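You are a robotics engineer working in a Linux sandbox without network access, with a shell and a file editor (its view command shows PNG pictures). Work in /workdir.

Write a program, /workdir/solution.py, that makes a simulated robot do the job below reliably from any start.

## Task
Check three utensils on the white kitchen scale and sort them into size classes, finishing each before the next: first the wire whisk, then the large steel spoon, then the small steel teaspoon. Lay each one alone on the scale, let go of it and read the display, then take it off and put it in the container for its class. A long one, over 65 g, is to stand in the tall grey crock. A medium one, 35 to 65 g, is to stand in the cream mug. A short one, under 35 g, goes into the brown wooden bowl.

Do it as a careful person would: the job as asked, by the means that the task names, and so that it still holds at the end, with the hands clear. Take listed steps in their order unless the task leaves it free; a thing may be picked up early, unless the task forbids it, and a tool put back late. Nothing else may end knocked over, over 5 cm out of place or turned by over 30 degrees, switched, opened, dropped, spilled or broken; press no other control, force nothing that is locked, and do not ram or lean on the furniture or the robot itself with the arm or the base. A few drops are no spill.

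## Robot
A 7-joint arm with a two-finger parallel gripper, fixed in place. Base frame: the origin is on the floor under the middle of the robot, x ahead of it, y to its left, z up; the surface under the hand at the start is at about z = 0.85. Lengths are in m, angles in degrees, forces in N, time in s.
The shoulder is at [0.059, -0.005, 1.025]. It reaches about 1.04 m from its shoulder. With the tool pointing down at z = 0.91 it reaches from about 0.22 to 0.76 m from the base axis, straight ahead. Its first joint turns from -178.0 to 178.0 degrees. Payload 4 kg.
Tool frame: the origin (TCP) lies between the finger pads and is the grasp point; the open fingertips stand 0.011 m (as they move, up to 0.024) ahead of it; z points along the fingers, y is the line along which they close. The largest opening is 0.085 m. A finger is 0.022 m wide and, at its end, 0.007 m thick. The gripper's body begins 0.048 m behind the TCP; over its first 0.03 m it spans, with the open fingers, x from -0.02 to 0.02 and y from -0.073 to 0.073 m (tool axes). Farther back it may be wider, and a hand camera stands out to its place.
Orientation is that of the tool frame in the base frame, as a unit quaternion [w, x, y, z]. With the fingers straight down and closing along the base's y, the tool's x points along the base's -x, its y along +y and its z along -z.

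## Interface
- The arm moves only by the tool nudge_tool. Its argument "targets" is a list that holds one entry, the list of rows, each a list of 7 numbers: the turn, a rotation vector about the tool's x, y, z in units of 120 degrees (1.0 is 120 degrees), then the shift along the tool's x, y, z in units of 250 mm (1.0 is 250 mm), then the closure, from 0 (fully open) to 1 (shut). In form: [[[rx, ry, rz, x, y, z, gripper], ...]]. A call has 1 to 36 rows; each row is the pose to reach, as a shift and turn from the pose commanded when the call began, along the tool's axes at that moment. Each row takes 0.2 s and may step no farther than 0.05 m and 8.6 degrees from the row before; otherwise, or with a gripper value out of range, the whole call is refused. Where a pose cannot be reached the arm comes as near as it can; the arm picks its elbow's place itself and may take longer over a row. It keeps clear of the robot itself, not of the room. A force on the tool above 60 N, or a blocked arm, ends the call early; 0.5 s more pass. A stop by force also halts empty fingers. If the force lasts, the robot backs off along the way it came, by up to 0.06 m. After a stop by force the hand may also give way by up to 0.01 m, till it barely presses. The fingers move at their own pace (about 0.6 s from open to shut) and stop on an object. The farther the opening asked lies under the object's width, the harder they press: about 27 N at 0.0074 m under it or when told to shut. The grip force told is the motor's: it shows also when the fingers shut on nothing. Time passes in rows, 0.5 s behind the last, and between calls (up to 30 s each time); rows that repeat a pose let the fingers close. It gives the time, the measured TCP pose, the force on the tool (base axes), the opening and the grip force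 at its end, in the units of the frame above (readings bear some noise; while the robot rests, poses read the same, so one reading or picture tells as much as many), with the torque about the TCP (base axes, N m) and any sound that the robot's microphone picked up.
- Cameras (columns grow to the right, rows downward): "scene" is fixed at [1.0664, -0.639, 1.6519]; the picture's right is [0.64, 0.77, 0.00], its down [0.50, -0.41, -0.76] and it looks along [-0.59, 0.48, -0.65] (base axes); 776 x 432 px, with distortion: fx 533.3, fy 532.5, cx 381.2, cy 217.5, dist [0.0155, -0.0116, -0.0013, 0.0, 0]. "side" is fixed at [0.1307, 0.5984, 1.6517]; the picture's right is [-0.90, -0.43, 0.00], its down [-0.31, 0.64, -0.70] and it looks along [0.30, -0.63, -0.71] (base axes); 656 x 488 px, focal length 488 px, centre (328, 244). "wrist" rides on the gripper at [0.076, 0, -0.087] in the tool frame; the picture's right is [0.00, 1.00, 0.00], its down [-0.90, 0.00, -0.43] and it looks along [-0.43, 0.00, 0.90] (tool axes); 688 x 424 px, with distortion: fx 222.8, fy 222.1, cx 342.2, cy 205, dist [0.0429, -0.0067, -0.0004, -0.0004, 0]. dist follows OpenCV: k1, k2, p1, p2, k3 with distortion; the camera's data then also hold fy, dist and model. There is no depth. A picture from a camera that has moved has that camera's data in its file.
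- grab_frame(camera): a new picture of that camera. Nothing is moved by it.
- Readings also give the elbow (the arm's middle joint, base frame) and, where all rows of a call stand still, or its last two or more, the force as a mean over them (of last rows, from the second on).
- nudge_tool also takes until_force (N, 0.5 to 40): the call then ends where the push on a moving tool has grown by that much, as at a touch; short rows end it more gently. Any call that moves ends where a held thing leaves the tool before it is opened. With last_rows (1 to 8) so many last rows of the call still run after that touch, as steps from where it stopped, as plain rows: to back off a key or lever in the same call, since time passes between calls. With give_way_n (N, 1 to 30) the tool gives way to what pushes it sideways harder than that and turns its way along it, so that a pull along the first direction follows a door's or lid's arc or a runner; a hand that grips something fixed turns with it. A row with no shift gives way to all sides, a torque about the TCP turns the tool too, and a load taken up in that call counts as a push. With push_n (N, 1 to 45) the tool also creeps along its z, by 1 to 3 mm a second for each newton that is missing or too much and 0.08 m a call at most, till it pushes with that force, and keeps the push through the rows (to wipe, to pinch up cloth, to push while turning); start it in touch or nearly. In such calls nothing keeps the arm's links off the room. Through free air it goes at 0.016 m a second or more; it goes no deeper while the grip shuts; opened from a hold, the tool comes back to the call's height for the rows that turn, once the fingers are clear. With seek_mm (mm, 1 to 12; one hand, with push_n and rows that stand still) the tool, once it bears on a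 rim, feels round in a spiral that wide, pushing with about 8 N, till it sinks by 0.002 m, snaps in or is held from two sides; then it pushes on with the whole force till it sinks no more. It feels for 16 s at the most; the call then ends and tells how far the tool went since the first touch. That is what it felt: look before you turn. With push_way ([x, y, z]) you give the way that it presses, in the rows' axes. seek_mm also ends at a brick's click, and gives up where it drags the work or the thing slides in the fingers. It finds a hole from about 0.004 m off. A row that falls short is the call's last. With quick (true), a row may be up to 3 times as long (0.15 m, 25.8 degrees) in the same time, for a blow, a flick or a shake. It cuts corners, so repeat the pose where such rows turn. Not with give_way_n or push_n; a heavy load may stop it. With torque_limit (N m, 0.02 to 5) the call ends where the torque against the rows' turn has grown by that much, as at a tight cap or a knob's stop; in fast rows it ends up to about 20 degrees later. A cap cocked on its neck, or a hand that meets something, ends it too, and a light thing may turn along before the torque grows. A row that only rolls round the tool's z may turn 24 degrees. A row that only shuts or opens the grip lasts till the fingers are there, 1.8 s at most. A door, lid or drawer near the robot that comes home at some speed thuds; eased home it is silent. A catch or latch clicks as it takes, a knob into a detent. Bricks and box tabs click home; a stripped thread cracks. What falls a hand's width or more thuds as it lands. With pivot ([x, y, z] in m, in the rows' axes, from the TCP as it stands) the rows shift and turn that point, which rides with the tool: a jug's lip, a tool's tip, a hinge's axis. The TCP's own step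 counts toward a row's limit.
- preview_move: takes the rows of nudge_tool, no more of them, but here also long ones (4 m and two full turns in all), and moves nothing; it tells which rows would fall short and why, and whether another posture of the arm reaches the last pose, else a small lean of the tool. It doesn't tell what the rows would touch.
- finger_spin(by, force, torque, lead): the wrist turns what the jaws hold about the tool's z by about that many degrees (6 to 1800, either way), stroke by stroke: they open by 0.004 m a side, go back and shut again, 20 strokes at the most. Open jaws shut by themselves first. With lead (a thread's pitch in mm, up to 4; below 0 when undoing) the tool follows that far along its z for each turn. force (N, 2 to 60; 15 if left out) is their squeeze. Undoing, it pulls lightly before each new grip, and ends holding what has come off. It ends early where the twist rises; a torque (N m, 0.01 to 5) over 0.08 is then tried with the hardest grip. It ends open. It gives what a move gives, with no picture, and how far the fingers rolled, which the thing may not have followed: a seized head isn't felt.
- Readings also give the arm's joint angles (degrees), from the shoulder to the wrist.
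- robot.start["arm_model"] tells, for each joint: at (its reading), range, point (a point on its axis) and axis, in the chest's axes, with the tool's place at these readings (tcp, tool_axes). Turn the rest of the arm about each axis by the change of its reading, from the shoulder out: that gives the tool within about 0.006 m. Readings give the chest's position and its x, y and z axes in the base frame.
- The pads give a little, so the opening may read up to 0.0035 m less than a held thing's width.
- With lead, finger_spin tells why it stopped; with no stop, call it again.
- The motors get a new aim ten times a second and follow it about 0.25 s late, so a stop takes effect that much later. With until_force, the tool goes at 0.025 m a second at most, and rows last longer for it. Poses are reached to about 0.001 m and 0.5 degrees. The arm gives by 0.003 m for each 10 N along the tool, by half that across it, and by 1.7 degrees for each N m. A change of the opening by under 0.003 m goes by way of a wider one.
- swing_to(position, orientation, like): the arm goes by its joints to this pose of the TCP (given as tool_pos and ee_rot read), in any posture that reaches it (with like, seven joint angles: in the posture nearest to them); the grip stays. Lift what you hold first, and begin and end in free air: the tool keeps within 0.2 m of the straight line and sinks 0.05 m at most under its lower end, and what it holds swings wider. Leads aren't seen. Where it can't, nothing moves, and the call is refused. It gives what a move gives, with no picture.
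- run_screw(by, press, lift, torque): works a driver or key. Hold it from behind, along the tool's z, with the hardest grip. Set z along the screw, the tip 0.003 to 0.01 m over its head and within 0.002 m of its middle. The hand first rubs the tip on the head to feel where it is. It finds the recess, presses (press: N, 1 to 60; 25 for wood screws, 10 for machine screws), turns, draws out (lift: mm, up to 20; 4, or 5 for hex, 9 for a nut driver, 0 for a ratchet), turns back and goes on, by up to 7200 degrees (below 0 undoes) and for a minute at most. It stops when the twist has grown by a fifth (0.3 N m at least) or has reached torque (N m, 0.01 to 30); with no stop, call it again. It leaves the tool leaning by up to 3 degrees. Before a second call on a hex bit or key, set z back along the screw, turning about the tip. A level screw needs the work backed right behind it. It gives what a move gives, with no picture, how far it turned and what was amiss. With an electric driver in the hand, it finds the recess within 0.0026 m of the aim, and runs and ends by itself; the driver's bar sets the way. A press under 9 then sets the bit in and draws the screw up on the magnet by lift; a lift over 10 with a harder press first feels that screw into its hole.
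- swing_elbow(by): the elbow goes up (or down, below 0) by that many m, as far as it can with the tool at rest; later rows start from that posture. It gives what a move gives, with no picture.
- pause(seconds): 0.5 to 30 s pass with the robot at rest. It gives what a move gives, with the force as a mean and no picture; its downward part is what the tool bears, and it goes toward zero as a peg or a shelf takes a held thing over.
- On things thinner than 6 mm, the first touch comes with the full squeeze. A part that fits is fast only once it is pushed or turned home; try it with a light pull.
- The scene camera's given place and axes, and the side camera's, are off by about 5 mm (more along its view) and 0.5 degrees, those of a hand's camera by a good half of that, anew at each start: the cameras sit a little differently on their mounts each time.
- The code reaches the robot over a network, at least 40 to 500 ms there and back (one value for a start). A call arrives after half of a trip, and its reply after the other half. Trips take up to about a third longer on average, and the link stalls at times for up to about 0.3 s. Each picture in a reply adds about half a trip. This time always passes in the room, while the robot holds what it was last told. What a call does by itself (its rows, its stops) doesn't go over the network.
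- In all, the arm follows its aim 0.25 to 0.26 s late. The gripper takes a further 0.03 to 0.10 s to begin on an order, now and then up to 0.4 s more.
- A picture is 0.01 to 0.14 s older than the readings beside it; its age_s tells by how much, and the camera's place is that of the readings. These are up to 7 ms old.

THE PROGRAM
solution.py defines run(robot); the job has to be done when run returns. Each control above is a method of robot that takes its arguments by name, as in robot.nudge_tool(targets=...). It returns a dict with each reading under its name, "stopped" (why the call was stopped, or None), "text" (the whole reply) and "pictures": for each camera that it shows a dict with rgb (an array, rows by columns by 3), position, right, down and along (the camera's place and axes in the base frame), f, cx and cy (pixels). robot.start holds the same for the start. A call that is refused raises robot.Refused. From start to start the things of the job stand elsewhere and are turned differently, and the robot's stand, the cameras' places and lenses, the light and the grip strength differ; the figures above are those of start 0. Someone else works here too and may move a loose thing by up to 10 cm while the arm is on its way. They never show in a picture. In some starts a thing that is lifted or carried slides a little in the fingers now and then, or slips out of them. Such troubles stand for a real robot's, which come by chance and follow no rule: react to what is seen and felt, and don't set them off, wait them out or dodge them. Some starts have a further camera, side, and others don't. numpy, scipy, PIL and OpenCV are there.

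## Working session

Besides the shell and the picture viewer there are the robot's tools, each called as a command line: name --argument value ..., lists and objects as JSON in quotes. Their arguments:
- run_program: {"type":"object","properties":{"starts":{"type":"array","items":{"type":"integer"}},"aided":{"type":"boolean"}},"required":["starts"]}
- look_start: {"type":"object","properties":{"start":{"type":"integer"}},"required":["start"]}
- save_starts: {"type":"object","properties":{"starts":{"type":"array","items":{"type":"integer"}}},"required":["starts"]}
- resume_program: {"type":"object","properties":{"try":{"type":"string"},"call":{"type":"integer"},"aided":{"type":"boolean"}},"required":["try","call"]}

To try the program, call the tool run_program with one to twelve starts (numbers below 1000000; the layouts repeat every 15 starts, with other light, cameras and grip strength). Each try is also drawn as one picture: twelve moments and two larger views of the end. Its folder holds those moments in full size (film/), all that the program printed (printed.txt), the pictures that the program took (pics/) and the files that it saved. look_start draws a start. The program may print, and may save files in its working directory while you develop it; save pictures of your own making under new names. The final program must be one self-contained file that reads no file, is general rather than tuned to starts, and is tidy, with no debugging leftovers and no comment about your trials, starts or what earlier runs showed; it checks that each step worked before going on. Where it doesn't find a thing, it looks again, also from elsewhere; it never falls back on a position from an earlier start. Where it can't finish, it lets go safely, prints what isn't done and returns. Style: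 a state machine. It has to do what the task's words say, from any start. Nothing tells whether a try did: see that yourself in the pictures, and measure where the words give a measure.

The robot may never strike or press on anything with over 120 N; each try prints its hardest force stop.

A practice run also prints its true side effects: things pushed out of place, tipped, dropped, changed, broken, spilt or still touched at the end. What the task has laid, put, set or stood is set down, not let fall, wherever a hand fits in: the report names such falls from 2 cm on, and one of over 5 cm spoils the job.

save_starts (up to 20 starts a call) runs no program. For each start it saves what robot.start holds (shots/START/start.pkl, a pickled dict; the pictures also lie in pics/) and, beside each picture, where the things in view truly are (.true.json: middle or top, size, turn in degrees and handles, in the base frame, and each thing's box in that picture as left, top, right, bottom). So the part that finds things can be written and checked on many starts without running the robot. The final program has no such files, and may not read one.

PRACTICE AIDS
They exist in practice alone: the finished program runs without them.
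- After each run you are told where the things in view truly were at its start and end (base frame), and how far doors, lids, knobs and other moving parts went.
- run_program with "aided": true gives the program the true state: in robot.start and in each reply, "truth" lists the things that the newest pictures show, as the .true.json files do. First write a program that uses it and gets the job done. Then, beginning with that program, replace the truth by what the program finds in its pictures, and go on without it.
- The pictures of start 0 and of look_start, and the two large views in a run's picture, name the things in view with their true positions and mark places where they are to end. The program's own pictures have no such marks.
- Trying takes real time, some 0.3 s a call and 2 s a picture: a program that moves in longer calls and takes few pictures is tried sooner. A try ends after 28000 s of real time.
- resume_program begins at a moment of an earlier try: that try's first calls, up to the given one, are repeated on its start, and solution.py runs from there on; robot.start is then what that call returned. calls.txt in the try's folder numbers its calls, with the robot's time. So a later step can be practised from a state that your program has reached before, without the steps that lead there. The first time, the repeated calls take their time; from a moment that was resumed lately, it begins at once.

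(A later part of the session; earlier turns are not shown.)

```bash
cd /workdir && cat dev/b2_find.py
```

```text
# ---------------------------------------------------------------- finding things by their edges

EDGE_SLOPE = 0.02           # change of log brightness per map cell that counts as half an edge
SOFT = 0.004                # slopes that are wider than this are shading, not edges
CLEAR = 0.010               # at this distance from a utensil there are no edges along it
PENALTY = 0.4               # weight of the edges that must not be
WORK_AREA = pose((0.45, 0.05, COUNTER_Z)), 0.55, 0.85
HERE = np.zeros(3)
ALL_TURNS = rad(np.arange(0, 360, 4))


def edges_along(corners, part, sign=1, spacing=0.002):
    """Rows (x, y, angle of the normal, part, sign) along a line. A negative sign marks edges that must not be."""
    corners = np.array(corners, float)
    run = np.r_[0, np.cumsum(np.linalg.norm(np.diff(corners, axis=0), axis=1))]
    marks = np.linspace(0, run[-1], max(2, int(run[-1] / spacing)) + 1)
    ends = np.c_[np.interp(marks, run, corners[:, 0]), np.interp(marks, run, corners[:, 1])]
    dx, dy = np.diff(ends, axis=0).T
    return np.c_[(ends[1:] + ends[:-1]) / 2, np.arctan2(dy, dx) + np.pi / 2, np.full((len(dx), 2), (part, sign))]


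def arc(centre, radius, start=0.0, end=2 * np.pi):
    angles = np.linspace(start, end, 24)
    return np.c_[centre[0] + radius * np.cos(angles), centre[1] + radius * np.sin(angles)]


def vessel_edges(vessel):
    """Both edges of the rim, in four quarters."""
    return np.vstack([edges_along(arc((0, 0), radius, k * np.pi / 2, (k + 1) * np.pi / 2), k)
                      for k in range(4) for radius in (vessel.radius, vessel.radius - vessel.wall)])


def scale_edges():
    """Parts: the long sides, the short sides, and the display with the button."""
    x, y = np.array(SCALE_SIZE) / 2
    dx, dy = np.array(DISPLAY_SIZE) / 2
    edges = [edges_along(arc((DISPLAY_X, BUTTON_Y), BUTTON_RADIUS), 2, spacing=0.001)]
    for side in (-1, 1):
        edges += [edges_along([(0.018 - x, side * y), (x - 0.018, side * y)], 0),
                  edges_along([(side * x, 0.018 - y), (side * x, y - 0.018)], 1),
                  edges_along([(DISPLAY_X + side * dx, -dy), (DISPLAY_X + side * dx, dy)], 2),
                  edges_along([(DISPLAY_X - dx, side * dy), (DISPLAY_X + dx, side * dy)], 2)]
    return np.vstack(edges)


def utensil_edges(utensil):
    """Parts: the rear and the front of the handle, the two sides of the head, the tip, and a whisk's inner wires."""
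    x, half, _ = np.array(utensil.outline).T
    middle, shoulder = (x[0] + utensil.neck_x) / 2, x[-3]

    def flank(start, end, side, share=1.0, margin=0.0):
        xs = np.linspace(start, end, 12)
        return np.c_[xs, side * (share * np.interp(xs, x, half) + margin)]

    edges = []
    for side, head in ((-1, 2), (1, 3)):
        for part, start, end in ((0, x[1], middle), (1, middle, utensil.neck_x), (head, utensil.neck_x, shoulder)):
            edges += [edges_along(flank(start, end, side), part),
                      edges_along(flank(start, end, side, margin=CLEAR), part, -1)]
        tip = np.c_[x[-3:], side * half[-3:]]
        edges += [edges_along(tip, 4), edges_along(tip + CLEAR * np.array([(0.4, 0.9 * side), (0.8, 0.6 * side), (1, 0)]), 4, -1),
                  edges_along([(x[0] - 0.013, side * half[1]), (x[0] - 0.045, side * half[1])], 0, -1)]
        if utensil is WHISK:
            edges += [edges_along(flank(x[1], middle, side, 0.4), 0), edges_along(flank(middle, x[2], side, 0.4), 1)]
            edges += [edges_along(flank(utensil.neck_x + 0.02, shoulder - 0.01, side, share), 5) for share in (0.25, 0.6)]
    return np.vstack(edges)


def weights_of(edges):
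    """Each part counts about alike, and what must not be there counts against it."""
    groups = (2 * edges[:, 3] + (edges[:, 4] < 0)).astype(int)
    return np.where(edges[:, 4] < 0, -PENALTY, 1) / np.bincount(groups)[groups]


class EdgeMap:
    """What some views show of a surface: its colours, and the strength and direction of its sharp edges.

    An edge is a complex number of size 0 to 1 with twice its normal's angle, so that it matches
    whether the thing is lighter or darker than its ground. A place on the map is (x, y, yaw).
    """

    def __init__(self, views, T, half_x, half_y, step, relief=None):
        self.frame, self.step = T, step
        points = grid(T, half_x, half_y, step)
        self.middle = (np.array(points.shape[1::-1]) - 1) / 2
        if relief is not None:
            points[..., 2] += np.interp((np.arange(points.shape[1]) - self.middle[0]) * step, *relief)
        edges, colours, total = 0, 0, 0
        for view in views:
            colour, weight = view.sample(points)
            weight = cv2.erode(weight, np.ones((3, 3)))
            slope = (cv2.Sobel(colour, -1, 1, 0) + 1j * cv2.Sobel(colour, -1, 0, 1)) / 8
            soft = ndimage.gaussian_filter(slope, (SOFT / step, SOFT / step, 0))
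            sharpness = np.clip(1 - (soft * slope.conj()).real / (np.abs(slope) ** 2 + 1e-9), 0, 1)
            slope *= sharpness
            tensor = ndimage.gaussian_filter((slope ** 2).mean(axis=2), 0.7)
            energy = ndimage.gaussian_filter((np.abs(slope) ** 2).mean(axis=2), 0.7)
            edges = edges + weight * tensor / (energy + EDGE_SLOPE ** 2)
            colours = colours + weight[..., None] * colour
            total = total + weight
        self.seen = (total > 0.02).astype(np.float32)
        self.quality = total.sum() / max(self.seen.sum(), 1)
        self.edges = (edges / (total + 0.01)).astype(np.complex64)
        self.colours = colours / (total[..., None] + 1e-9)

    def at(self, layer, place, points):
        """A layer's values at points given about a place."""
        spots = (place[0] + 1j * place[1] + (points[:, 0] + 1j * points[:, 1]) * np.exp(1j * place[2])) / self.step
        return ndimage.map_coordinates(layer, [spots.imag + self.middle[1], spots.real + self.middle[0]], order=1)

    def agreement(self, edges, place):
        agreement = (self.at(self.edges, place, edges) * np.exp(-2j * (edges[:, 2] + place[2]))).real
        return np.where(edges[:, 4] < 0, np.maximum(agreement, 0), agreement)

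    def in_sight(self, edges, place):
        """The share of each part that the views show."""
        return np.bincount(edges[:, 3].astype(int), np.maximum(weights_of(edges), 0) * self.at(self.seen, place, edges))

    def score(self, edges, place):
        """How well all the parts in sight fit, from 0 to 1. A shadow or a glare may weaken one of them."""
        seen = self.in_sight(edges, place)
        parts = np.bincount(edges[:, 3].astype(int), weights_of(edges) * self.agreement(edges, place))
        self.parts = parts / np.maximum(seen, 0.3)
        parts = np.sort(parts[seen > 0.3] / seen[seen > 0.3])
        if len(parts) < 2:
            return 0.0
        return np.exp(np.log(np.maximum(parts, max(0.6 * parts[1], 0.03))).mean())

    def peaks(self, edges, turns):
        """The places at which the edges fit better than just around, the best first."""
        reach = int(np.hypot(edges[:, 0], edges[:, 1]).max() / self.step) + 2
        shape = [fft.next_fast_len(size + reach) for size in self.edges.shape]
        spectrum, weights = fft.fft2(self.edges, shape), weights_of(edges)
        best, best_turn = np.full(self.edges.shape, -1, np.float32), np.zeros(self.edges.shape)
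        for turn in turns:
            spots = -(edges[:, 0] + 1j * edges[:, 1]) * np.exp(1j * turn) / self.step
            kernel = np.zeros(shape, np.complex64)
            np.add.at(kernel, (np.rint(spots.imag).astype(int), np.rint(spots.real).astype(int)),
                      weights * np.exp(-2j * (edges[:, 2] + turn)))
            score = fft.ifft2(spectrum * fft.fft2(kernel)).real[:best.shape[0], :best.shape[1]]
            best_turn[score > best] = turn
            best = np.maximum(best, score)
        tops = (best == ndimage.maximum_filter(best, int(0.016 / self.step) | 1)) & (best > 0.1)
        rows, columns = np.nonzero(tops)
        return np.c_[(np.c_[columns, rows] - self.middle) * self.step, best_turn[tops]][np.argsort(-best[tops])]

    def settle(self, edges, place):
        """The nearby place with the best fit."""
        weights, unit = weights_of(edges), np.array([0.002, 0.002, 0.025])
        found = optimize.minimize(lambda d: -weights @ self.agreement(edges, place + d * unit), HERE,
                                  method="Nelder-Mead",
                                  options={"initial_simplex": np.eye(4, 3, -1), "xatol": 0.08, "fatol": 3e-3})
        return place + found.x * unit

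    def tint(self, points):
        """How red and how yellow the surface is at some points."""
        points = points[self.at(self.seen, HERE, points) > 0.9]
        if not len(points):
            return 0.0, 0.0
        red, green, blue = (self.at(self.colours[..., k], HERE, points) for k in range(3))
        return np.median(red - green), np.median((red + green) / 2 - blue)

    def pose_at(self, place):
        return self.frame @ pose((place[0], place[1], 0), place[2])


def search(views, edges, height, turns, near, count, span=0.18):
    """Poses on the counter at which edges of that height may be: anywhere in reach, or about a pose."""
    if near is None:
        (T, half_x, half_y), step = WORK_AREA, 0.0025
    else:
        T, step = pose((*near[:2, 3], COUNTER_Z)), 0.002
        half_x = half_y = span + np.hypot(edges[:, 0], edges[:, 1]).max()
    chart = EdgeMap(views, moved(T, UP * height), half_x, half_y, step)
    places = [place for place in chart.peaks(edges, turns)
              if (0.15 < np.hypot(*(T[:2, 3] + place[:2])) < 1.0 if near is None else np.hypot(*place[:2]) < span)]
    places = [place for place in places[:300] if chart.in_sight(edges, place).mean() > 0.6]
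    places.sort(key=lambda place: -chart.score(edges, place))
    return [moved(chart.pose_at(place), -UP * height) for place in places[:count]]


def judge(views, edges, T, height, relief=None):
    """Fit edges near a pose in each view that shows them. Returns the mean score and pose."""
    half_x, half_y = np.abs(edges[:, :2]).max(axis=0) + 0.02
    fits = []
    for view in views:
        chart = EdgeMap([view], moved(T, UP * height), half_x, half_y, 0.0012, relief)
        seen = chart.in_sight(edges, HERE)
        if seen.mean() > 0.6 and seen.min() > 0.3:
            place = chart.settle(edges, HERE)
            fits.append((chart.score(edges, place), place, chart.quality * seen.mean()))
            judge.parts = chart.parts
    if not fits:
        return 0.0, T
    scores, places, weights = (np.array(column) for column in zip(*fits))
    x, y, yaw = np.average(places, axis=0, weights=weights * scores ** 2)
    return np.average(scores, weights=weights), T @ pose((x, y, 0), yaw)


def utensil_fits(views, utensil, floor_under, near=None, count=8):
    """Scores and poses of the likeliest places of a utensil, the best first."""
    edges, (x, _, heights) = utensil_edges(utensil), np.array(utensil.outline).T
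    height = heights[-4] + (0 if near is None else near[2, 3] - COUNTER_Z)
    fits = []
    for T in search(views, edges, height, ALL_TURNS, near, count):
        T = moved(T, UP * (floor_under(T) - T[2, 3]))
        fits.append(judge(views, edges, T, 0, (x, heights)))
    return sorted(fits, key=lambda fit: -fit[0])


def in_line(A, B):
    """Whether two utensils' poses share their long axis and overlap."""
    x, y, _ = difference(A, B)[0]
    return abs(x) < 0.08 and abs(y) < 0.012 and abs(np.sin(yaw_of(A) - yaw_of(B))) < 0.25


def likely_utensils(views, utensil, floor_under):
    return [T for score, T in utensil_fits(views, utensil, floor_under)[:5] if score > 0.18]


def find_utensil(view, utensil, floor_under, near, expected, leniency):
    """The utensil's pose about a place, unless what lies there looks more like another one.

    A poorer fit will do at the pose where it is expected, if there is one.
    """
    fits = {kind: utensil_fits([view], kind, floor_under, near, 4) for kind in UTENSILS}
    rivals = [fit for kind in UTENSILS if kind is not utensil for fit in fits[kind]]
    find_utensil.fits = fits
    for score, T in fits[utensil]:
        if expected is not None and close_to(T, expected, 0.012, rad(6)):
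            score += 0.1
        outdone = any(other > score + 0.1 and in_line(T, place) for other, place in rivals)
        if score > utensil.least_fit - leniency and not outdone:
            return T
    return None


def still_lying(view, utensil, T):
    """Whether a view from just above the handle shows it at T, with its end where it should be."""
    edges, (x, _, heights) = utensil_edges(utensil), np.array(utensil.outline).T
    chart = EdgeMap([view], T, 0.17, 0.05, 0.0012, (x, heights))
    place = chart.settle(edges, HERE)
    end = edges[(edges[:, 4] > 0) & (np.abs(edges[:, 0] - x[0] - 0.013) < 0.008)]
    within, beyond = (chart.agreement(end, (shift, *place[1:])).mean() for shift in (0, -0.037))
    still_lying.fit = chart.score(edges, place), within, beyond, place
    least_score = 0.33 if within - max(beyond, 0) > 0.3 else 0.55
    return (chart.score(edges, place) > least_score
            and abs(place[0]) < 0.025 and abs(place[1] + utensil.grip_xs[0] * place[2]) < 0.006)


def find_scale(views, near=None):
    edges = scale_edges()
    fits = [judge(views, edges, T, SCALE_HEIGHT) for T in search(views, edges, SCALE_HEIGHT, ALL_TURNS, near, 3)]
    score, T = max(fits, key=lambda fit: fit[0], default=(0, None))
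    return T if score > 0.52 else None


def has_colour_of(views, vessel, T):
    """Whether the inside of a rim at T has the vessel's colour, and what it stands on is the grey counter."""
    inside = EdgeMap(views, moved(T, UP * vessel.height), 0.08, 0.08, 0.002)
    red, yellow = inside.tint(np.vstack([arc((0, 0), share * (vessel.radius - vessel.wall)) for share in (0.5, 0.7, 0.85)]))
    _, around = EdgeMap(views, T, 0.12, 0.12, 0.003).tint(arc((0, 0), vessel.radius + 0.03))
    return vessel.red[0] < red < vessel.red[1] and vessel.yellow[0] < yellow < vessel.yellow[1] and around < yellow + 0.06


def vessel_fits(views, vessel, near=None):
    """Scores and poses of the rims that have the vessel's size and colour."""
    edges = vessel_edges(vessel)
    fits = [judge(views, edges, T, vessel.height) for T in search(views, edges, vessel.height, [0.0], near, 8)]
    return [(score, T) for score, T in fits if score > 0.2 and has_colour_of(views, vessel, T)]


def likely_vessels(views, vessel):
    return [pose(T[:3, 3]) for _, T in sorted(vessel_fits(views, vessel), key=lambda fit: -fit[0])[:4]]


def handle_direction(view, vessel, position):
    """The direction in which a strip of the vessel's colour stands out from it, or None."""
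    chart = EdgeMap([view], pose(position + UP * 0.75 * vessel.height), 0.09, 0.09, 0.0015)
    radii = vessel.radius + np.linspace(0.2, 0.8, 6) * vessel.handle

    def contrast(turn):
        left, middle, right = (chart.tint(apply(pose(yaw=turn), [(radius, aside, 0) for radius in radii]))[1]
                               for aside in (-0.014, 0, 0.014))
        return middle - max(left, right)

    best = max(ALL_TURNS, key=contrast)
    return best if contrast(best) > 0.04 else None


def find_vessel(view, vessel, near):
    """The vessel's pose about a place, or None. Of rims that fit alike, the nearer one is taken."""
    fits = [(score - 1.5 * apart(T, near), T[:3, 3]) for score, T in vessel_fits([view], vessel, near) if score > 0.36]
    if not fits:
        return None
    _, position = max(fits, key=lambda fit: fit[0])
    direction = handle_direction(view, vessel, position) if vessel.handle else None
    return pose(position, yaw_of(near) if direction is None else direction)


def edges_inside(view, vessel, T):
    """The strength of the edges that are seen through a vessel's mouth."""
    radius = vessel.radius - vessel.wall - 0.004
    chart = EdgeMap([view], pose(T[:3, 3] + UP * vessel.height), radius, radius, 0.001)
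    rows, columns = np.indices(chart.edges.shape)
    return np.abs(chart.edges) * (np.hypot(rows - chart.middle[1], columns - chart.middle[0]) * chart.step < radius)


def has_gained(before, after):
    """Whether a vessel's inside shows a utensil's worth of new edges."""
    new = after - ndimage.maximum_filter(before, 5) > 0.4
    has_gained.n = new.sum()
    return new.sum() > 80
```

```bash
cd /workdir && cat dev/b3_read.py dev/c_arm.py
```

```text
# ---------------------------------------------------------------- reading the display

CELL = 0.0005               # of the picture in which the display is read
# The strokes of the display's signs as x,y in cells from the top left of a digit's field.
STROKES = {
    "0": "12,2 7,4 4,10 4,20 7,26 12,28 17,26 20,20 20,10 17,4 12,2",
    "1": "5,7 13,2 13,28 5,28 21,28",
    "2": "4,7 7,3 12,2 17,4 20,9 17,15 7,23 4,28 20,28",
    "3": "4,7 7,3 12,2 17,4 19,9 16,14 11,15 16,15 20,19 20,24 16,28 8,28 4,23",
    "4": "17,28 17,2 15,2 3,22 21,22",
    "5": "19,2 6,2 5,14 12,12 18,14 20,20 18,26 12,28 7,27 4,24",
    "6": "18,5 13,2 8,4 4,12 4,20 8,27 13,28 18,26 20,20 18,14 13,12 5,17",
    "7": "4,2 20,2 15,11 11,20 9,28",
    "8": "12,15 6,12 5,7 8,3 16,3 19,7 18,12 12,15 6,17 4,22 7,27 12,28 17,27 20,22 18,17 12,15",
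    "9": "6,25 11,28 16,26 20,18 20,10 16,3 11,2 6,4 4,10 6,16 11,18 19,13",
    "g": "6,35 12,38 18,37 21,32 21,9 20,14 13,9 7,11 5,19 7,27 13,28 20,23",
}
TEXT_SHAPE = (47, 113)
DIGIT_WIDTH, SPACE_WIDTH, UNIT_WIDTH, DIGIT_TOP = 24.4, 12.2, 26.8, -20


def ink_for(grams):
    """How the display shows a weight. Three digits are written a little smaller."""
    digits = str(grams)
    size = 0.92 if len(digits) > 2 else 1.0
    lefts = np.r_[DIGIT_WIDTH * np.arange(len(digits)), DIGIT_WIDTH * len(digits) + SPACE_WIDTH]
    lefts -= (lefts[-1] + UNIT_WIDTH) / 2
    ink = np.zeros(TEXT_SHAPE, np.uint8)
    for sign, left in zip(digits + "g", lefts):
        stroke = np.array([point.split(",") for point in STROKES[sign].split()], float)
        stroke = (stroke + (left, DIGIT_TOP)) * size + np.array(TEXT_SHAPE[::-1]) // 2
        cv2.polylines(ink, [np.rint(16 * stroke).astype(np.int32)], False, 255, 2, cv2.LINE_AA, 4)
    return cv2.GaussianBlur(ink.astype(np.float32), (0, 0), 1.6)


def standardised(pictures):
    """Pictures of the text as rows with a mean of zero and a length of one."""
    rows = np.reshape(pictures, (-1, np.prod(TEXT_SHAPE)))
    rows = rows - rows.mean(axis=1, keepdims=True)
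    return rows / (np.linalg.norm(rows, axis=1, keepdims=True) + 1e-6)


@cache
def all_readings():
    return standardised([ink_for(grams) for grams in range(1000)])


def read_display(view, scale):
    """The grams that the scale shows, or None if no number stands out."""
    frame = scale @ pose((DISPLAY_X, 0, SCALE_HEIGHT), -np.pi / 2, roll=np.pi)
    colours, seen = view.sample(grid(frame, 0.031, 0.0145, CELL))
    grey = np.exp(colours.mean(axis=2))
    ink = 1 - grey / cv2.morphologyEx(grey, cv2.MORPH_CLOSE, np.ones((15, 15)))
    windows = standardised(np.lib.stride_tricks.sliding_window_view(ink, TEXT_SHAPE))
    misfits = 1 - (windows @ all_readings().T).max(axis=0)
    best, second = np.argsort(misfits)[:2]
    read_display.fit = misfits[best], misfits[second], best, second
    return int(best) if seen.all() and misfits[best] < min(0.18, 0.95 * misfits[second]) else None


# ---------------------------------------------------------------- arm and hand

FULL_OPENING = 0.085
FINGERTIP = 0.024           # ahead of the tool's origin while the fingers are nearly shut
CAMERA_AT = np.array([0.076, 0.0, -0.087])
SHOULDER = np.array([0.06, 0.0])
ROBOT_COLUMNS = [(0.06, 0.0, 0.06, 1.15), (-0.05, 0.165, 0.04, 1.9)]    # x, y, radius, top


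class Trouble(Exception):
    """A step did not work out."""


class OutOfReach(Trouble):
    """The arm has no safe pose for a step."""


def cheapest(options, further_cost, what):
    """Of (cost, option) pairs, the option whose cost and further cost add up to the least."""
    best, least = None, np.inf
    for cost, option in sorted(options, key=lambda pair: pair[0]):
        if cost >= least:
            break
        cost += further_cost(option)
        if cost < least:
            best, least = option, cost
    if best is None:
        raise OutOfReach(f"{what} is out of reach")
    return best, least


def azimuth_of(point):
    return np.arctan2(point[1] - SHOULDER[1], point[0] - SHOULDER[0])


def hand_spheres(opening):
    """The hand and wrist as spheres (x, y, z, radius) in the tool frame."""
    spheres = [(0, 0, -0.085, 0.040), (-0.042, 0, -0.095, 0.025), (0.076, 0, -0.095, 0.033),
               (0.060, 0, -0.170, 0.040)]
    spheres += [(0, 0, z, 0.048) for z in (-0.125, -0.17, -0.22, -0.27, -0.31)]
    for side in (-1, 1):
        spheres += [(0, side * (opening / 2 + 0.004), z, 0.012) for z in (0.012, -0.005, -0.022)]
        spheres += [(0, side * (opening / 2 + 0.014), -0.045, 0.020),
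                    (0, side * (0.035 + 0.2 * opening), -0.070, 0.022)]
    return np.array(spheres, float)


def utensil_spheres(utensil, T):
    """A utensil whose frame is T as spheres."""
    x, half, height = np.array(utensil.outline).T
    xs = np.linspace(x[0] + 0.005, x[-1] - 0.008, 12)
    centres = np.c_[xs, 0 * xs, np.interp(xs, x, height)]
    return np.c_[apply(T, centres), np.maximum(np.interp(xs, x, half), 0.008)]


def clearance(poses, spheres, columns):
    """Least gap between spheres that ride on the poses and upright cylinders (x, y, radius, top)."""
    centres, columns = np.vstack([apply(T, spheres[:, :3]) for T in poses]), np.array(columns, float)
    aside = np.linalg.norm(centres[:, None, :2] - columns[:, :2], axis=2) - columns[:, 2]
    above = centres[:, 2:] - columns[:, 3]
    gap = np.hypot(np.maximum(aside, 0), np.maximum(above, 0)) + np.minimum(np.maximum(aside, above), 0)
    return (gap.min(axis=1) - np.tile(spheres[:, 3], len(poses))).min()


class Kinematics:
    """The arm's model, solved for postures with the elbow up."""

    def __init__(self, start):
        model = start["arm_model"]
        origin, axes = np.array(start["chest position"]), np.array(start["chest axes"])
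        self.zero = rad(model["at"])
        self.low, self.high = (rad(model["range"]) + rad([3, -3])).T
        self.high[0] = rad(82)      # the upper arm stays off the camera post
        self.points = np.array(model["point"]) @ axes + origin
        self.axes = np.array(model["axis"]) @ axes
        self.axes /= np.linalg.norm(self.axes, axis=1, keepdims=True)
        self.tool = pose(np.array(model["tcp"]) @ axes + origin)
        self.tool[:3, :3] = Rotation.from_matrix((np.array(model["tool_axes"]) @ axes).T).as_matrix()

    def chain(self, joints):
        """The tool's pose, and a point and the direction of each joint's axis."""
        turns = Rotation.from_rotvec(self.axes * (joints - self.zero)[:, None]).as_matrix()
        R, t, points, axes = np.eye(3), np.zeros(3), [], []
        for point, axis, turn in zip(self.points, self.axes, turns):
            points.append(R @ point + t)
            axes.append(R @ axis)
            R = R @ turn
            t = points[-1] - R @ point
        T = np.eye(4)
        T[:3, :3], T[:3, 3] = R, t
        return T @ self.tool, np.array(points), np.array(axes)

    def solve(self, T, seed=None):
        """Joint angles for pose T, or None."""
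        if seed is None:
            azimuth = azimuth_of(apply(T, (0, 0, -0.31)))
            seed = np.clip(np.r_[azimuth, rad([20, 0, 90, 0, 40]), wrap(yaw_of(T) - azimuth)], self.low, self.high)
        joints, low, high = seed, np.minimum(self.low, seed), np.maximum(self.high, seed)
        for _ in range(40):
            now, points, axes = self.chain(joints)
            turn = Rotation.from_matrix(T[:3, :3] @ now[:3, :3].T).as_rotvec()
            error = np.r_[T[:3, 3] - now[:3, 3], 0.3 * turn]
            if np.linalg.norm(error) < 3e-4:
                return joints
            J = np.vstack([np.cross(axes, now[:3, 3] - points).T, 0.3 * axes.T])
            willing = np.where((joints <= low) | (joints >= high), 0.05, (1, 1, 0.3, 1, 1, 1, 1))
            J *= willing
            step = willing * (J.T @ np.linalg.solve(J @ J.T + 2e-4 * np.eye(6), error))
            joints = np.clip(joints + step * min(1.0, 0.5 / np.abs(step).max()), low, high)
        return None

    def between(self, first, last):
        """The tool's poses on the way from one posture to another."""
        count = int(np.abs(last - first).max() / rad(3)) + 2
        return [self.chain(joints)[0] for joints in np.linspace(first, last, count)[1:-1]]

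    def strain(self, joints):
        """How awkward a posture is: near the ends of its joints, stretched or twisted."""
        room = np.minimum(joints - self.low, self.high - joints)
        stretch = max(1 - joints[3] / rad(45), 0)
        return np.maximum(1 - room / rad([5, 20, 20, 15, 20, 15, 25]), 0).sum() + 2 * stretch + 0.3 * abs(joints[2])

    def effort(self, poses):
        """The worst strain in a run of nearby poses; infinite if one is out of reach."""
        joints, worst = None, 0.0
        for T in poses:
            joints = self.solve(T, joints)
            if joints is None:
                return np.inf
            worst = max(worst, self.strain(joints) + 0.05 * joints[6] ** 2)
        return worst


class Arm:
    """Moves of the tool, and the latest readings."""

    def __init__(self, robot):
        self.robot = robot
        self.reading = robot.start
        self.model = Kinematics(robot.start)
        self.closure = 0.0
        self.mount = np.zeros(3)

    @property
    def pose(self):
        T = pose(self.reading["tool_pos"])
        T[:3, :3] = Rotation.from_quat(np.roll(self.reading["ee_rot"], -1)).as_matrix()
        return T

    @property
    def joints(self):
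        return rad(self.reading["joint angles"])

    @property
    def opening(self):
        return self.reading["grip_width"]

    def picture(self, camera="wrist"):
        picture = self.robot.grab_frame(camera=camera)["pictures"][camera]
        view = View(picture, self.opening if camera == "wrist" else None)
        if camera == "wrist":
            view.position += self.pose[:3, :3] @ self.mount
        view.hide(np.array([(x, y, z, radius) for x, y, radius, top in ROBOT_COLUMNS
                            for z in np.arange(0.76, min(top, 1.3), 0.03)]))
        return view

    def wait(self, seconds):
        self.reading = self.robot.pause(seconds=seconds)

    def set_opening(self, opening):
        self.closure = float(np.clip(1 - opening / FULL_OPENING, 0, 1))
        self.reading = self.robot.nudge_tool(targets=[[[0, 0, 0, 0, 0, 0, self.closure]]])

    def follow(self, waypoints, step=0.035, until_force=None):
        """Go through the poses in straight lines. Returns False if the move was stopped."""
        poses = [self.pose]
        for waypoint in waypoints:
            poses += line(poses[-1], waypoint, step, rad(6))
        poses = poses[1:]
        options = {"until_force": until_force} if until_force else {}
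        while poses:
            origin, rows = self.pose, []
            while poses and len(rows) < 36:
                shift, turn = difference(origin, poses[0])
                if np.linalg.norm(turn) > rad(130):
                    break
                rows.append([*map(float, turn / rad(120)), *map(float, shift / 0.25), self.closure])
                goal = poses.pop(0)
            self.reading = self.robot.nudge_tool(targets=[rows], **options)
            if self.reading["stopped"] or not close_to(self.pose, goal, 0.008, rad(3)):
                return False
        return True

    def swing(self, T, joints):
        """Go by the joints to a pose in a given posture. Returns False if the move was stopped."""
        quaternion = np.roll(Rotation.from_matrix(T[:3, :3]).as_quat(), 1)
        try:
            self.reading = self.robot.swing_to(position=T[:3, 3].tolist(), orientation=quaternion.tolist(),
                                               like=np.degrees(joints).tolist())
        except self.robot.Refused:
            return self.follow(self.model.between(self.joints, joints) + [T])
        return not self.reading["stopped"] and close_to(self.pose, T, 0.008, rad(3))

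    def ways(self, goal):
        """Ways to the goal, the lowest first: a pose to rise to, and (pose, joints) to swing through above the goal."""
        start, goal_joints = self.pose, self.model.solve(goal)
        lower = min(start[2, 3], goal[2, 3])
        for level in np.arange(lower, max(lower, 1.32) + 0.01, 0.04) if goal_joints is not None else ():
            rise, fall = (moved(T, UP * max(level - T[2, 3], 0)) for T in (start, goal))
            first, last = self.model.solve(rise, self.joints), self.model.solve(fall, goal_joints)
            if first is None or last is None:
                continue
            halfway = self.model.chain((first + last) / 2)[0]
            middle = (rise + fall)[:3, 3] / 2
            vias = [moved(halfway, middle - bend * heading(azimuth_of(middle)) - halfway[:3, 3]) for bend in (0, 0.1)]
            direct = np.linalg.norm(halfway[:3, 3] - middle) < 0.04
            for via in [None, *vias] if direct else [*vias, None]:
                stops = [] if via is None else [(via, self.model.solve(via, (first + last) / 2))]
                if all(joints is not None and self.model.strain(joints) < 1.5 for _, joints in stops):
                    yield (rise, first), stops + [(fall, last)]

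    def route(self, goal, spheres, columns):
        """The first way on which the spheres keep well clear of the columns, else the clearest."""
        wanted = min(0.035, *(clearance([T], spheres, columns) - 0.003 for T in (self.pose, goal)))
        best, best_gap = None, min(wanted, 0.005)
        for (rise, joints), stops in self.ways(goal):
            poses = line(self.pose, rise, 0.03, 1) + line(stops[-1][0], goal, 0.03, 1)
            for T, following in stops:
                poses += self.model.between(joints, following)
                joints = following
            gap = clearance(poses, spheres, columns)
            if gap > best_gap or gap >= wanted:
                best, best_gap = (rise, stops), gap
            if gap >= wanted:
                break
        if best is None:
            raise OutOfReach("there is no clear way for the arm")
        return best

    def travel(self, goal, spheres, columns):
        """Go up, across and down to the goal. Returns False if a move was stopped."""
        rise, stops = self.route(goal, spheres, columns)
        return ((close_to(self.pose, rise, 0.004, rad(2)) or self.follow([rise]))
                and all(self.swing(T, joints) for T, joints in stops)
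                and (close_to(self.pose, goal, 0.004, rad(2)) or self.follow([goal])))
```

```bash
cd /workdir && cat dev/d_job.py
```

```text
# ---------------------------------------------------------------- what stands where, and how to get at it

LIFT = 0.06
HOVER = 0.035
FINGER_GAP = 0.009          # between the handle and each finger as they come down
COUNTER = (0.0, 0.0, 3.0, COUNTER_Z)


def camera_at(position, yaw, pitch):
    """The hand's pose that puts its camera at a position."""
    T = hand_pose((0, 0, 0), yaw, pitch)
    return moved(T, position - apply(T, CAMERA_AT))


@dataclass(frozen=True)
class Grasp:
    pose: np.ndarray    # of the hand
    x: float            # where on the handle
    opening: float      # of the fingers as they come down
    stands: bool        # whether the utensil can be stood up from it


def crowding(gap, wanted):
    return np.inf if gap < -0.004 else 60 * max(wanted - gap, 0)


class Workplace:
    """The known things, and the hand's poses for working among them."""

    def __init__(self, model):
        self.model = model
        self.scale = None
        self.vessels = {}
        self.handles = []       # columns around the handles that stick out of vessels
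        self.misses = []        # the places on the handle that were tried since the last good grip

    def columns(self, but=None):
        columns = ROBOT_COLUMNS + self.handles
        for vessel, T in self.vessels.items():
            if vessel is not but:
                columns.append((*T[:2, 3], vessel.radius, COUNTER_Z + vessel.height))
                if vessel.handle:
                    middle = apply(T, (vessel.radius + vessel.handle / 2, 0, 0))
                    columns.append((*middle[:2], 0.6 * vessel.handle, COUNTER_Z + vessel.height))
        return columns if self.scale is None or but is self.scale else columns + self.scale_columns()

    def scale_columns(self):
        return [(*apply(self.scale, (x, y, 0))[:2], 0.032, COUNTER_Z + SCALE_HEIGHT)
                for x in (-0.08, -0.04, 0, 0.04, 0.08) for y in (-0.055, 0, 0.055)]

    def floor_under(self, T):
        """The height of what bears a utensil with its middle at T."""
        local = apply(np.linalg.inv(self.scale), T[:3, 3])
        return COUNTER_Z + SCALE_HEIGHT * bool((np.abs(local[:2]) < np.array(SCALE_SIZE) / 2).all())

    def viewpoint(self, target, distance, yaw, slant, aside, spheres):
        """A pose with about this yaw from which the wrist camera sees the target above the fingers, or aside of them."""
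        options = []
        for turn in rad(np.arange(-180, 180, 30)):
            for more in rad([0, 12, 24, 36]):
                position = target + distance * (np.cos(slant + more) * UP - np.sin(slant + more) * heading(yaw + turn))
                position += aside * heading(yaw + turn + np.pi / 2)
                options.append((0.4 * abs(turn) + 1.5 * more, camera_at(position, yaw + turn, slant + more + rad(10))))
        columns = self.columns() + [COUNTER]
        return cheapest(options, lambda T: self.model.effort([T]) + crowding(clearance([T], spheres, columns), 0.04),
                        "a place to look from")[0]

    def grasp(self, utensil, lying, to_stand):
        """The best grasp of the handle, and its cost.

        To be stood up, a utensil is taken with the camera at the handle's end. Where that is too
        awkward, it is taken in another way and goes by way of the pan.
        """
        on_pan = lying[2, 3] > COUNTER_Z + 0.01
        best_pitch = -utensil.grip_tilt if to_stand else 0.0
        options = []
        for x, side, pitch, roll in product(utensil.grip_xs, (np.pi, 0.0), rad(np.arange(-36, 37, 12)), rad([0, 9, -9, 18, -18])):
            opening = utensil.width_at(x) + 2 * FINGER_GAP
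            raised = (opening / 2 + 0.006) * np.sin(abs(roll))
            bite = utensil.height_at(x) - raised
            if bite > 0.002:
                T = lying @ hand_pose((x, 0, 0.0095 * np.sin(abs(pitch)) + raised), side, pitch, roll) @ pose((0, 0, -FINGERTIP))
                stands = side > 0 and x < utensil.grip_xs[0] + 0.025 and -rad(13) < pitch + utensil.grip_tilt < rad(1)
                cost = 1.5 * abs(pitch - best_pitch) + 4 * abs(roll) + 20 * abs(x - utensil.grip_xs[0]) + 200 * max(0.005 - bite, 0)
                detour = 0 if stands or not to_stand else 30 if on_pan else 3
                cost += 1.5 * self.misses.count(x)
                options.append((cost + detour, Grasp(T, x, opening, stands)))
        tall, ground = self.columns(but=self.scale), [(0, 0, 3.0, lying[2, 3])]

        def further_cost(grasp):
            T, hand = grasp.pose, hand_spheres(grasp.opening)
            cost = crowding(clearance([T, moved(T, UP * HOVER)], hand, tall) + 0.002, 0.015)
            cost += crowding(clearance([T], hand[hand[:, 2] < -0.03], ground), 0.015)
            cost += 0 if on_pan else 120 * max(0.003 - clearance([T], hand, self.scale_columns()), 0)
            return cost + self.model.effort([T, moved(T, UP * LIFT)]) if cost < np.inf else cost
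        return cheapest(options, further_cost, f"the {utensil.name}")

    def laying_place(self, utensil, held, hand_now):
        """The utensil's pose on the pan: corner to corner, such that it can be taken again for standing up."""
        def further_cost(place):
            T = place @ np.linalg.inv(held)
            try:
                retake = self.grasp(utensil, place, to_stand=True)[1]
            except OutOfReach:
                return np.inf
            gap = clearance([T], hand_spheres(0.04), self.columns(but=self.scale))
            return retake + self.model.effort([T, moved(T, UP * LIFT)]) + crowding(gap, 0.03)

        places = [self.scale @ pose((PAN_X, 0, SCALE_HEIGHT), turn) for turn in rad([45, 135, -45, -135])]
        options = [(0.1 * np.linalg.norm(difference(hand_now @ held, place)[1]), place) for place in places]
        return cheapest(options, further_cost, "the scale")[0]

    def standing_place(self, utensil, held, vessel):
        """The utensil's pose in the vessel: head down, and leaning away from the hand and the other vessels."""
        middle = self.vessels[vessel][:3, 3]
        options = []
        for turn in rad(np.arange(-120, 121, 15)):
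            direction = azimuth_of(middle) + turn
            T = pose((0, 0, 0), direction + np.pi, np.pi / 2 - vessel.lean)
            T = moved(T, middle + UP * VESSEL_FLOOR - vessel.tip_offset * heading(direction) - apply(T, utensil.tip))
            top = pose(middle + 0.1 * heading(direction))
            room = min(apart(top, place) for other, place in self.vessels.items() if other is not vessel)
            options.append((0.5 * abs(turn) + 8 * max(0.2 - room, 0), T))
        columns = self.columns(but=vessel) + [COUNTER]

        def further_cost(T):
            poses = self.way_in(T, held, vessel)
            poses.append(poses[-1] @ pose((0, 0, -0.06)))
            return self.model.effort(poses) + crowding(clearance(poses, hand_spheres(0.035), columns), 0.04)
        return cheapest(options, further_cost, f"the {vessel.name}")[0]

    @staticmethod
    def way_in(standing, held, vessel):
        """The hand's poses with the tip above the vessel, level with the middle of its rim, and on its floor."""
        final = standing @ np.linalg.inv(held)
        entry = moved(final, UP * (vessel.height - VESSEL_FLOOR) - vessel.tip_offset * heading(yaw_of(standing)))
        return [moved(entry, UP * 0.04), entry, final]

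    def note_standing(self, utensil, standing):
        """Keep the hand off a handle that has come to lean on the rim."""
        length = utensil.outline[-1][0] - utensil.outline[0][0]
        tip, outward = apply(standing, utensil.tip), -heading(yaw_of(standing))
        for share in (0.7, 1.0):
            self.handles.append((*(tip + 0.45 * share * length * outward)[:2], 0.04, tip[2] - share * length * standing[2, 0] + 0.01))


# ---------------------------------------------------------------- the job

# Rounds of views over the counter: the camera's height and reach, and (azimuth, pitch) in degrees.
SURVEYS = (
    (1.36, 0.46, ((-38, 12), (-38, 42), (5, 42), (5, 12), (48, 12), (48, 42))),
    (1.28, 0.50, ((70, 15), (70, 45), (28, 45), (28, 15), (-15, 15), (-15, 45), (-58, 45), (-58, 15))),
    (1.27, 0.62, ((-50, 5), (-25, 20), (0, 5), (25, 20), (50, 5), (70, 20))),
)
SETBACKS = 14               # allowed for each utensil


class Job:
    """A state machine: each state is a method that does one step, checks it and returns the next state."""

    def __init__(self, robot):
        self.arm = Arm(robot)
        self.place = Workplace(self.arm.model)
        self.todo = list(UTENSILS)
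        self.filled = []        # the vessels that hold a sorted utensil
        self.overview = []      # the views of the latest survey
        self.surveys = 0
        self.begin_utensil()

    def begin_utensil(self):
        self.guesses = []       # poses at which the utensil may lie, the likeliest first
        self.expected = None    # the pose in which it was last seen or laid down
        self.lying = None       # the pose in which it is to be picked up
        self.steady = False     # whether it was seen there before and after an approach
        self.held = None        # its pose in the tool frame while it is in the hand
        self.zero = None        # the empty scale's reading
        self.vessel = None      # where it belongs, once weighed
        self.inside = None      # the edges in that vessel without it
        self.from_afar = None   # that vessel's pose as the scene camera sees it
        self.setbacks = 0

    @property
    def utensil(self):
        return self.todo[0]

    def run(self):
        state = self.survey
        while self.todo and self.setbacks <= SETBACKS:
            try:
                state = state()
            except (Trouble, self.arm.robot.Refused) as trouble:
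                print(f"{self.utensil.name}: {trouble}")
                self.setbacks += 1
                state = self.recover
        if self.todo:
            with suppress(self.arm.robot.Refused):
                self.give_up()

    # ------------------------------------------------ moves and checks that the states share

    def spheres(self):
        spheres = hand_spheres(self.arm.opening)
        return spheres if self.held is None else np.vstack([spheres, utensil_spheres(self.utensil, self.held)])

    def has_handle(self):
        widest = max(map(self.utensil.width_at, self.utensil.grip_xs))
        return 0.5 * self.utensil.thickness < self.arm.opening < widest + 0.007 and self.arm.reading["finger_force"] > 8

    def check_grip(self):
        if self.held is not None and not self.has_handle():
            raise Trouble("the handle is not in the fingers")

    def check_move(self, arrived):
        self.check_grip()
        if not arrived:
            raise Trouble("a move was stopped")

    def move(self, waypoints, step=0.035):
        self.check_move(self.arm.follow(waypoints, step))

    def go(self, goal):
        self.check_move(self.arm.travel(goal, self.spheres(), self.place.columns() + [COUNTER]))

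    def feel(self, goal, beyond, force, via=()):
        """Go slowly to the goal and on below it until something is touched. Returns the height over the goal, or None."""
        end = moved(goal, -UP * beyond)
        self.arm.follow([*via, goal, end], 0.003, until_force=force)
        if 0.006 < self.arm.pose[2, 3] - goal[2, 3] < 0.03:
            self.check_grip()
            self.arm.follow([end], 0.003, until_force=2 * force)
        self.check_grip()
        return self.arm.pose[2, 3] - goal[2, 3] if self.arm.reading["stopped"] else None

    def rise(self, height):
        self.move([moved(self.arm.pose, UP * height)], 0.015)

    def let_go(self):
        self.held = None
        self.arm.set_opening(self.arm.opening + 2 * FINGER_GAP)

    def put_down(self):
        """Lower what the fingers may still hold until it bears on something, and open them."""
        self.arm.wait(1.0)
        if self.arm.opening > 0.0015:
            here = self.arm.pose
            self.arm.follow([moved(here, UP * (COUNTER_Z - here[2, 3]))], 0.004, until_force=2)
        self.let_go()

    def withdraw(self):
        """Rise until the hand, with what it holds, is clear of the known things."""
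        lifts = [moved(self.arm.pose, UP * height) for height in np.arange(0, 0.21, 0.02)]
        columns = self.place.columns()[len(ROBOT_COLUMNS):] + [COUNTER]
        self.arm.follow([next((T for T in lifts if clearance([T], self.spheres(), columns) > 0.04), lifts[-1])], 0.015)

    def picture(self):
        view = self.arm.picture()
        if self.held is not None:
            view.hide(utensil_spheres(self.utensil, self.arm.pose @ self.held))
        return view

    def look(self, target, distance, yaw, slant=rad(10)):
        aside, spheres = (0.0, hand_spheres(FULL_OPENING)) if self.held is None else (0.14, self.spheres())
        self.go(self.place.viewpoint(target, distance, yaw, slant, aside, spheres))
        if self.held is None and self.arm.closure > 0:
            self.arm.set_opening(FULL_OPENING)
        return self.picture()

    def look_for_utensil(self, guess, distance, yaw):
        """The utensil's pose about a guess, or None. What stands in the vessels is left out."""
        view = self.look(guess[:3, 3], distance, yaw)
        for vessel in self.filled:
            view.hide(np.array([(*apply(self.place.vessels[vessel], UP * vessel.height), vessel.radius)]))
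        found = find_utensil(view, self.utensil, self.place.floor_under, guess, self.expected, 0.008 * self.setbacks)
        self.expected = self.expected if found is None else found
        return found

    def look_at_scale(self):
        """Update the scale's pose and return its reading, once two looks in a row agree."""
        readings = []
        for distance, turn in ((0.22, 0), (0.20, 0), (0.34, 30), (0.20, -30), (0.18, 60), (0.20, -60)):
            view = self.look(apply(self.place.scale, (-0.02, 0, SCALE_HEIGHT)), distance, yaw_of(self.place.scale) + rad(turn))
            scale = find_scale([view], near=self.place.scale)
            if scale is not None:
                self.place.scale = scale
                readings.append(read_display(view, scale))
                if readings[-1] is not None and readings[-2:] == [readings[-1]] * 2:
                    return readings[-1]
        self.overview = []
        raise Trouble("the scale's display could not be read")

    def look_for_vessel(self, vessel, guess, distance, turn):
        """The vessel's pose about a guess, or None, and the view."""
        rim = guess[:3, 3] + UP * vessel.height
        view = self.look(rim, distance, azimuth_of(rim) + rad(turn), slant=rad(16))
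        return find_vessel(view, vessel, guess), view

    def verified_vessel(self, vessel, guess):
        """The vessel's pose if two views from different sides show its rim at the same place, else None."""
        sightings = []
        for turn in (50, -50, 0):
            try:
                found, _ = self.look_for_vessel(vessel, sightings[-1] if sightings else guess, 0.33, turn)
            except OutOfReach:
                continue
            if found is not None:
                if any(apart(found, earlier) < 0.01 for earlier in sightings):
                    return found
                sightings.append(found)
        return None

    def look_at_vessel(self):
        """Update the pose of the utensil's vessel and return the view of it."""
        for distance, turn in ((0.27, 0), (0.36, 40), (0.36, -40)):
            found, view = self.look_for_vessel(self.vessel, self.place.vessels[self.vessel], distance, turn)
            if found is not None:
                self.place.vessels[self.vessel] = found
                return view
        self.overview = []
        raise Trouble(f"the {self.vessel.name} is not where it was")

    def vessel_from_afar(self):
        return find_vessel(self.arm.picture("scene"), self.vessel, self.place.vessels[self.vessel])

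    # ------------------------------------------------ states

    def survey(self):
        """Look over the whole counter, and find the scale."""
        height, reach, directions = SURVEYS[self.surveys % len(SURVEYS)]
        self.surveys += 1
        self.overview, views = [], []
        self.arm.set_opening(FULL_OPENING)
        for azimuth, pitch in rad(directions):
            self.go(camera_at(np.r_[SHOULDER, height] + reach * heading(azimuth), azimuth, pitch))
            views.append((self.picture(), self.arm.pose))
        if self.surveys == 1:
            self.arm.mount = mount_error([view for view, _ in views], views[0][1])
            for view, tool in views:
                view.position += tool[:3, :3] @ self.arm.mount
        views = [view for view, _ in views]
        scale = find_scale(views)
        self.place.scale = self.place.scale if scale is None else scale
        if self.place.scale is None:
            raise Trouble("the scale was not seen")
        self.overview = views
        return self.find_vessels

    def find_vessels(self):
        """Make sure from close by of each vessel that the survey does not show at its known place."""
        views, self.overview = self.overview, []
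        for vessel in VESSELS:
            guesses, known = likely_vessels(views, vessel), self.place.vessels.get(vessel)
            if known is not None and any(apart(guess, known) < 0.015 for guess in guesses):
                continue
            for guess in guesses if known is None else [known, *guesses]:
                found = self.verified_vessel(vessel, guess)
                if found is not None:
                    self.place.vessels[vessel] = found
                    break
        missing = [vessel.name for vessel in VESSELS if vessel not in self.place.vessels]
        if missing:
            raise Trouble("not seen: " + ", ".join(missing))
        self.overview = views
        return self.choose

    def choose(self):
        """Pick out the places where the survey may show the utensil."""
        if not self.overview:
            return self.survey
        self.guesses = self.guesses or likely_utensils(self.overview, self.utensil, self.place.floor_under)
        if self.zero is None:
            return self.check_scale
        return self.inspect if self.vessel is not None and self.inside is None else self.locate

    def check_scale(self):
        self.zero = self.look_at_scale()
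        return self.locate

    def locate(self):
        """Find the utensil from close by."""
        while self.guesses:
            guess = self.guesses.pop(0)
            for distance in (0.25, 0.36, 0.25):
                try:
                    yaw = yaw_of(self.place.grasp(self.utensil, guess, self.vessel is not None)[0].pose)
                except OutOfReach:
                    yaw = azimuth_of(guess[:3, 3])
                found = self.look_for_utensil(guess, distance, yaw)
                if found is not None and apart(found, guess) < 0.03 and distance < 0.3:
                    self.steady = self.lying is not None and close_to(self.lying, found, 0.006, rad(4))
                    self.lying = found
                    return self.pick
                if found is None and distance > 0.3:
                    break
                guess = guess if found is None else found
        self.overview = []
        if self.inside is None:
            raise Trouble("it was not found")
        return self.confirm

    def pick(self):
        """Take the utensil by its handle: to be weighed, or to be stood up once its vessel is known."""
        utensil = self.utensil
        self.guesses = [self.lying]
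        grasp, _ = self.place.grasp(utensil, self.lying, self.vessel is not None)
        self.arm.set_opening(grasp.opening)
        self.go(moved(grasp.pose, UP * HOVER))
        if not (still_lying(self.picture(), utensil, self.lying) or self.steady):
            raise Trouble("it is not seen between the fingers")
        self.place.misses.append(grasp.x)
        self.move([moved(grasp.pose, UP * 0.022)])
        height = self.feel(grasp.pose, 0.022, 3)
        if height is not None and height > 0.006:
            # A finger has landed on something: try closer to the handle.
            self.rise(0.003)
            self.arm.set_opening(grasp.opening - 1.4 * FINGER_GAP)
            height = self.feel(grasp.pose, 0.022, 3)
        if height is None or abs(height) > 0.021:
            raise Trouble("the fingers did not come down beside the handle")
        self.rise(0.001)
        self.held, self.lying = np.linalg.inv(moved(grasp.pose, UP * 0.001)) @ self.lying, None
        self.arm.set_opening(0)
        self.check_grip()
        self.place.misses.clear()
        self.rise(LIFT)
        if self.vessel is not None and not grasp.stands:
            self.vessel = self.inside = None
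            self.setbacks += 1
        return self.lay if self.vessel is None else self.stow

    def lay(self):
        """Set the utensil down on the pan and let go."""
        place = self.place.laying_place(self.utensil, self.held, self.arm.pose)
        goal = place @ np.linalg.inv(self.held)
        self.go(moved(goal, UP * 0.045))
        self.move([moved(goal, UP * 0.02)], 0.015)
        if self.feel(goal, 0.008, 2) is None:
            self.overview = []
            raise Trouble("the pan was not felt")
        self.let_go()
        self.guesses, self.expected = [place], place
        self.rise(0.04)
        return self.weigh

    def weigh(self):
        """Read the display, and see that the utensil lies on the middle of the pan."""
        grams = self.look_at_scale() - self.zero
        found = self.look_for_utensil(self.guesses[0], 0.28, yaw_of(self.place.scale))
        if grams < 5 or found is not None and apart(found, self.place.scale @ pose((PAN_X, 0, 0))) > 0.03:
            raise Trouble("it does not lie well on the pan")
        self.vessel = vessel_for(grams)
        print(f"{self.utensil.name}: {grams} g, for the {self.vessel.name}")
        return self.inspect

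    def inspect(self):
        """See where exactly the vessel stands, and how it looks without the utensil."""
        view = self.look_at_vessel()
        self.inside = edges_inside(view, self.vessel, self.place.vessels[self.vessel])
        self.from_afar = self.vessel_from_afar()
        return self.locate

    def stow(self):
        """Lower the utensil into its vessel until its tip bears on the floor, and let go."""
        utensil, vessel = self.utensil, self.vessel
        for attempt in range(3):
            standing = self.place.standing_place(utensil, self.held, vessel)
            above, entry, final = self.place.way_in(standing, self.held, vessel)
            self.go(above)
            before, now = self.from_afar, self.vessel_from_afar()
            seen = before is not None and now is not None
            if not seen or apart(before, now) < 0.012:
                # Unless the vessel has just been seen there, stop short of the counter, which lies below its floor.
                height = self.feel(final, 0.025 if seen or attempt else 0.007, 1.5, via=[entry])
                if height is not None and height < 0.02 + 0.008 * attempt:
                    break
                self.move([entry, above], 0.01)
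            self.look_at_vessel()
            self.from_afar = None
        else:
            raise Trouble(f"it does not go into the {vessel.name}")
        self.let_go()
        self.place.note_standing(utensil, standing)
        self.move([self.arm.pose @ pose((0, 0, -0.06))], 0.015)
        self.guesses = [pose(self.place.vessels[vessel][:3, 3])]
        self.rise(0.08)
        return self.confirm

    def confirm(self):
        """See that the utensil is in its vessel."""
        view = self.look_at_vessel()
        if not has_gained(self.inside, edges_inside(view, self.vessel, self.place.vessels[self.vessel])):
            raise Trouble(f"it is not seen in the {self.vessel.name}")
        print(f"{self.utensil.name}: in the {self.vessel.name}")
        self.filled.append(self.vessel)
        self.todo.pop(0)
        self.begin_utensil()
        return self.choose

    def recover(self):
        """Get clear, and go back to the step from which the utensil can be dealt with again."""
        if self.held is not None:
            if self.has_handle() and self.vessel is not None:
                self.vessel = self.inside = None
                self.withdraw()
                return self.lay
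            lost = self.arm.pose @ self.held
            self.guesses = [pose((*lost[:2, 3], self.place.floor_under(lost)), yaw_of(lost))]
            self.put_down()
            if self.vessel is not None and apart(lost, self.place.vessels[self.vessel]) < 0.12:
                self.withdraw()
                return self.confirm
        self.withdraw()
        return self.choose

    def give_up(self):
        print("Not done: " + ", ".join(utensil.name for utensil in self.todo))
        if self.held is not None:
            self.put_down()
        self.withdraw()


def run(robot):
    Job(robot).run()
```

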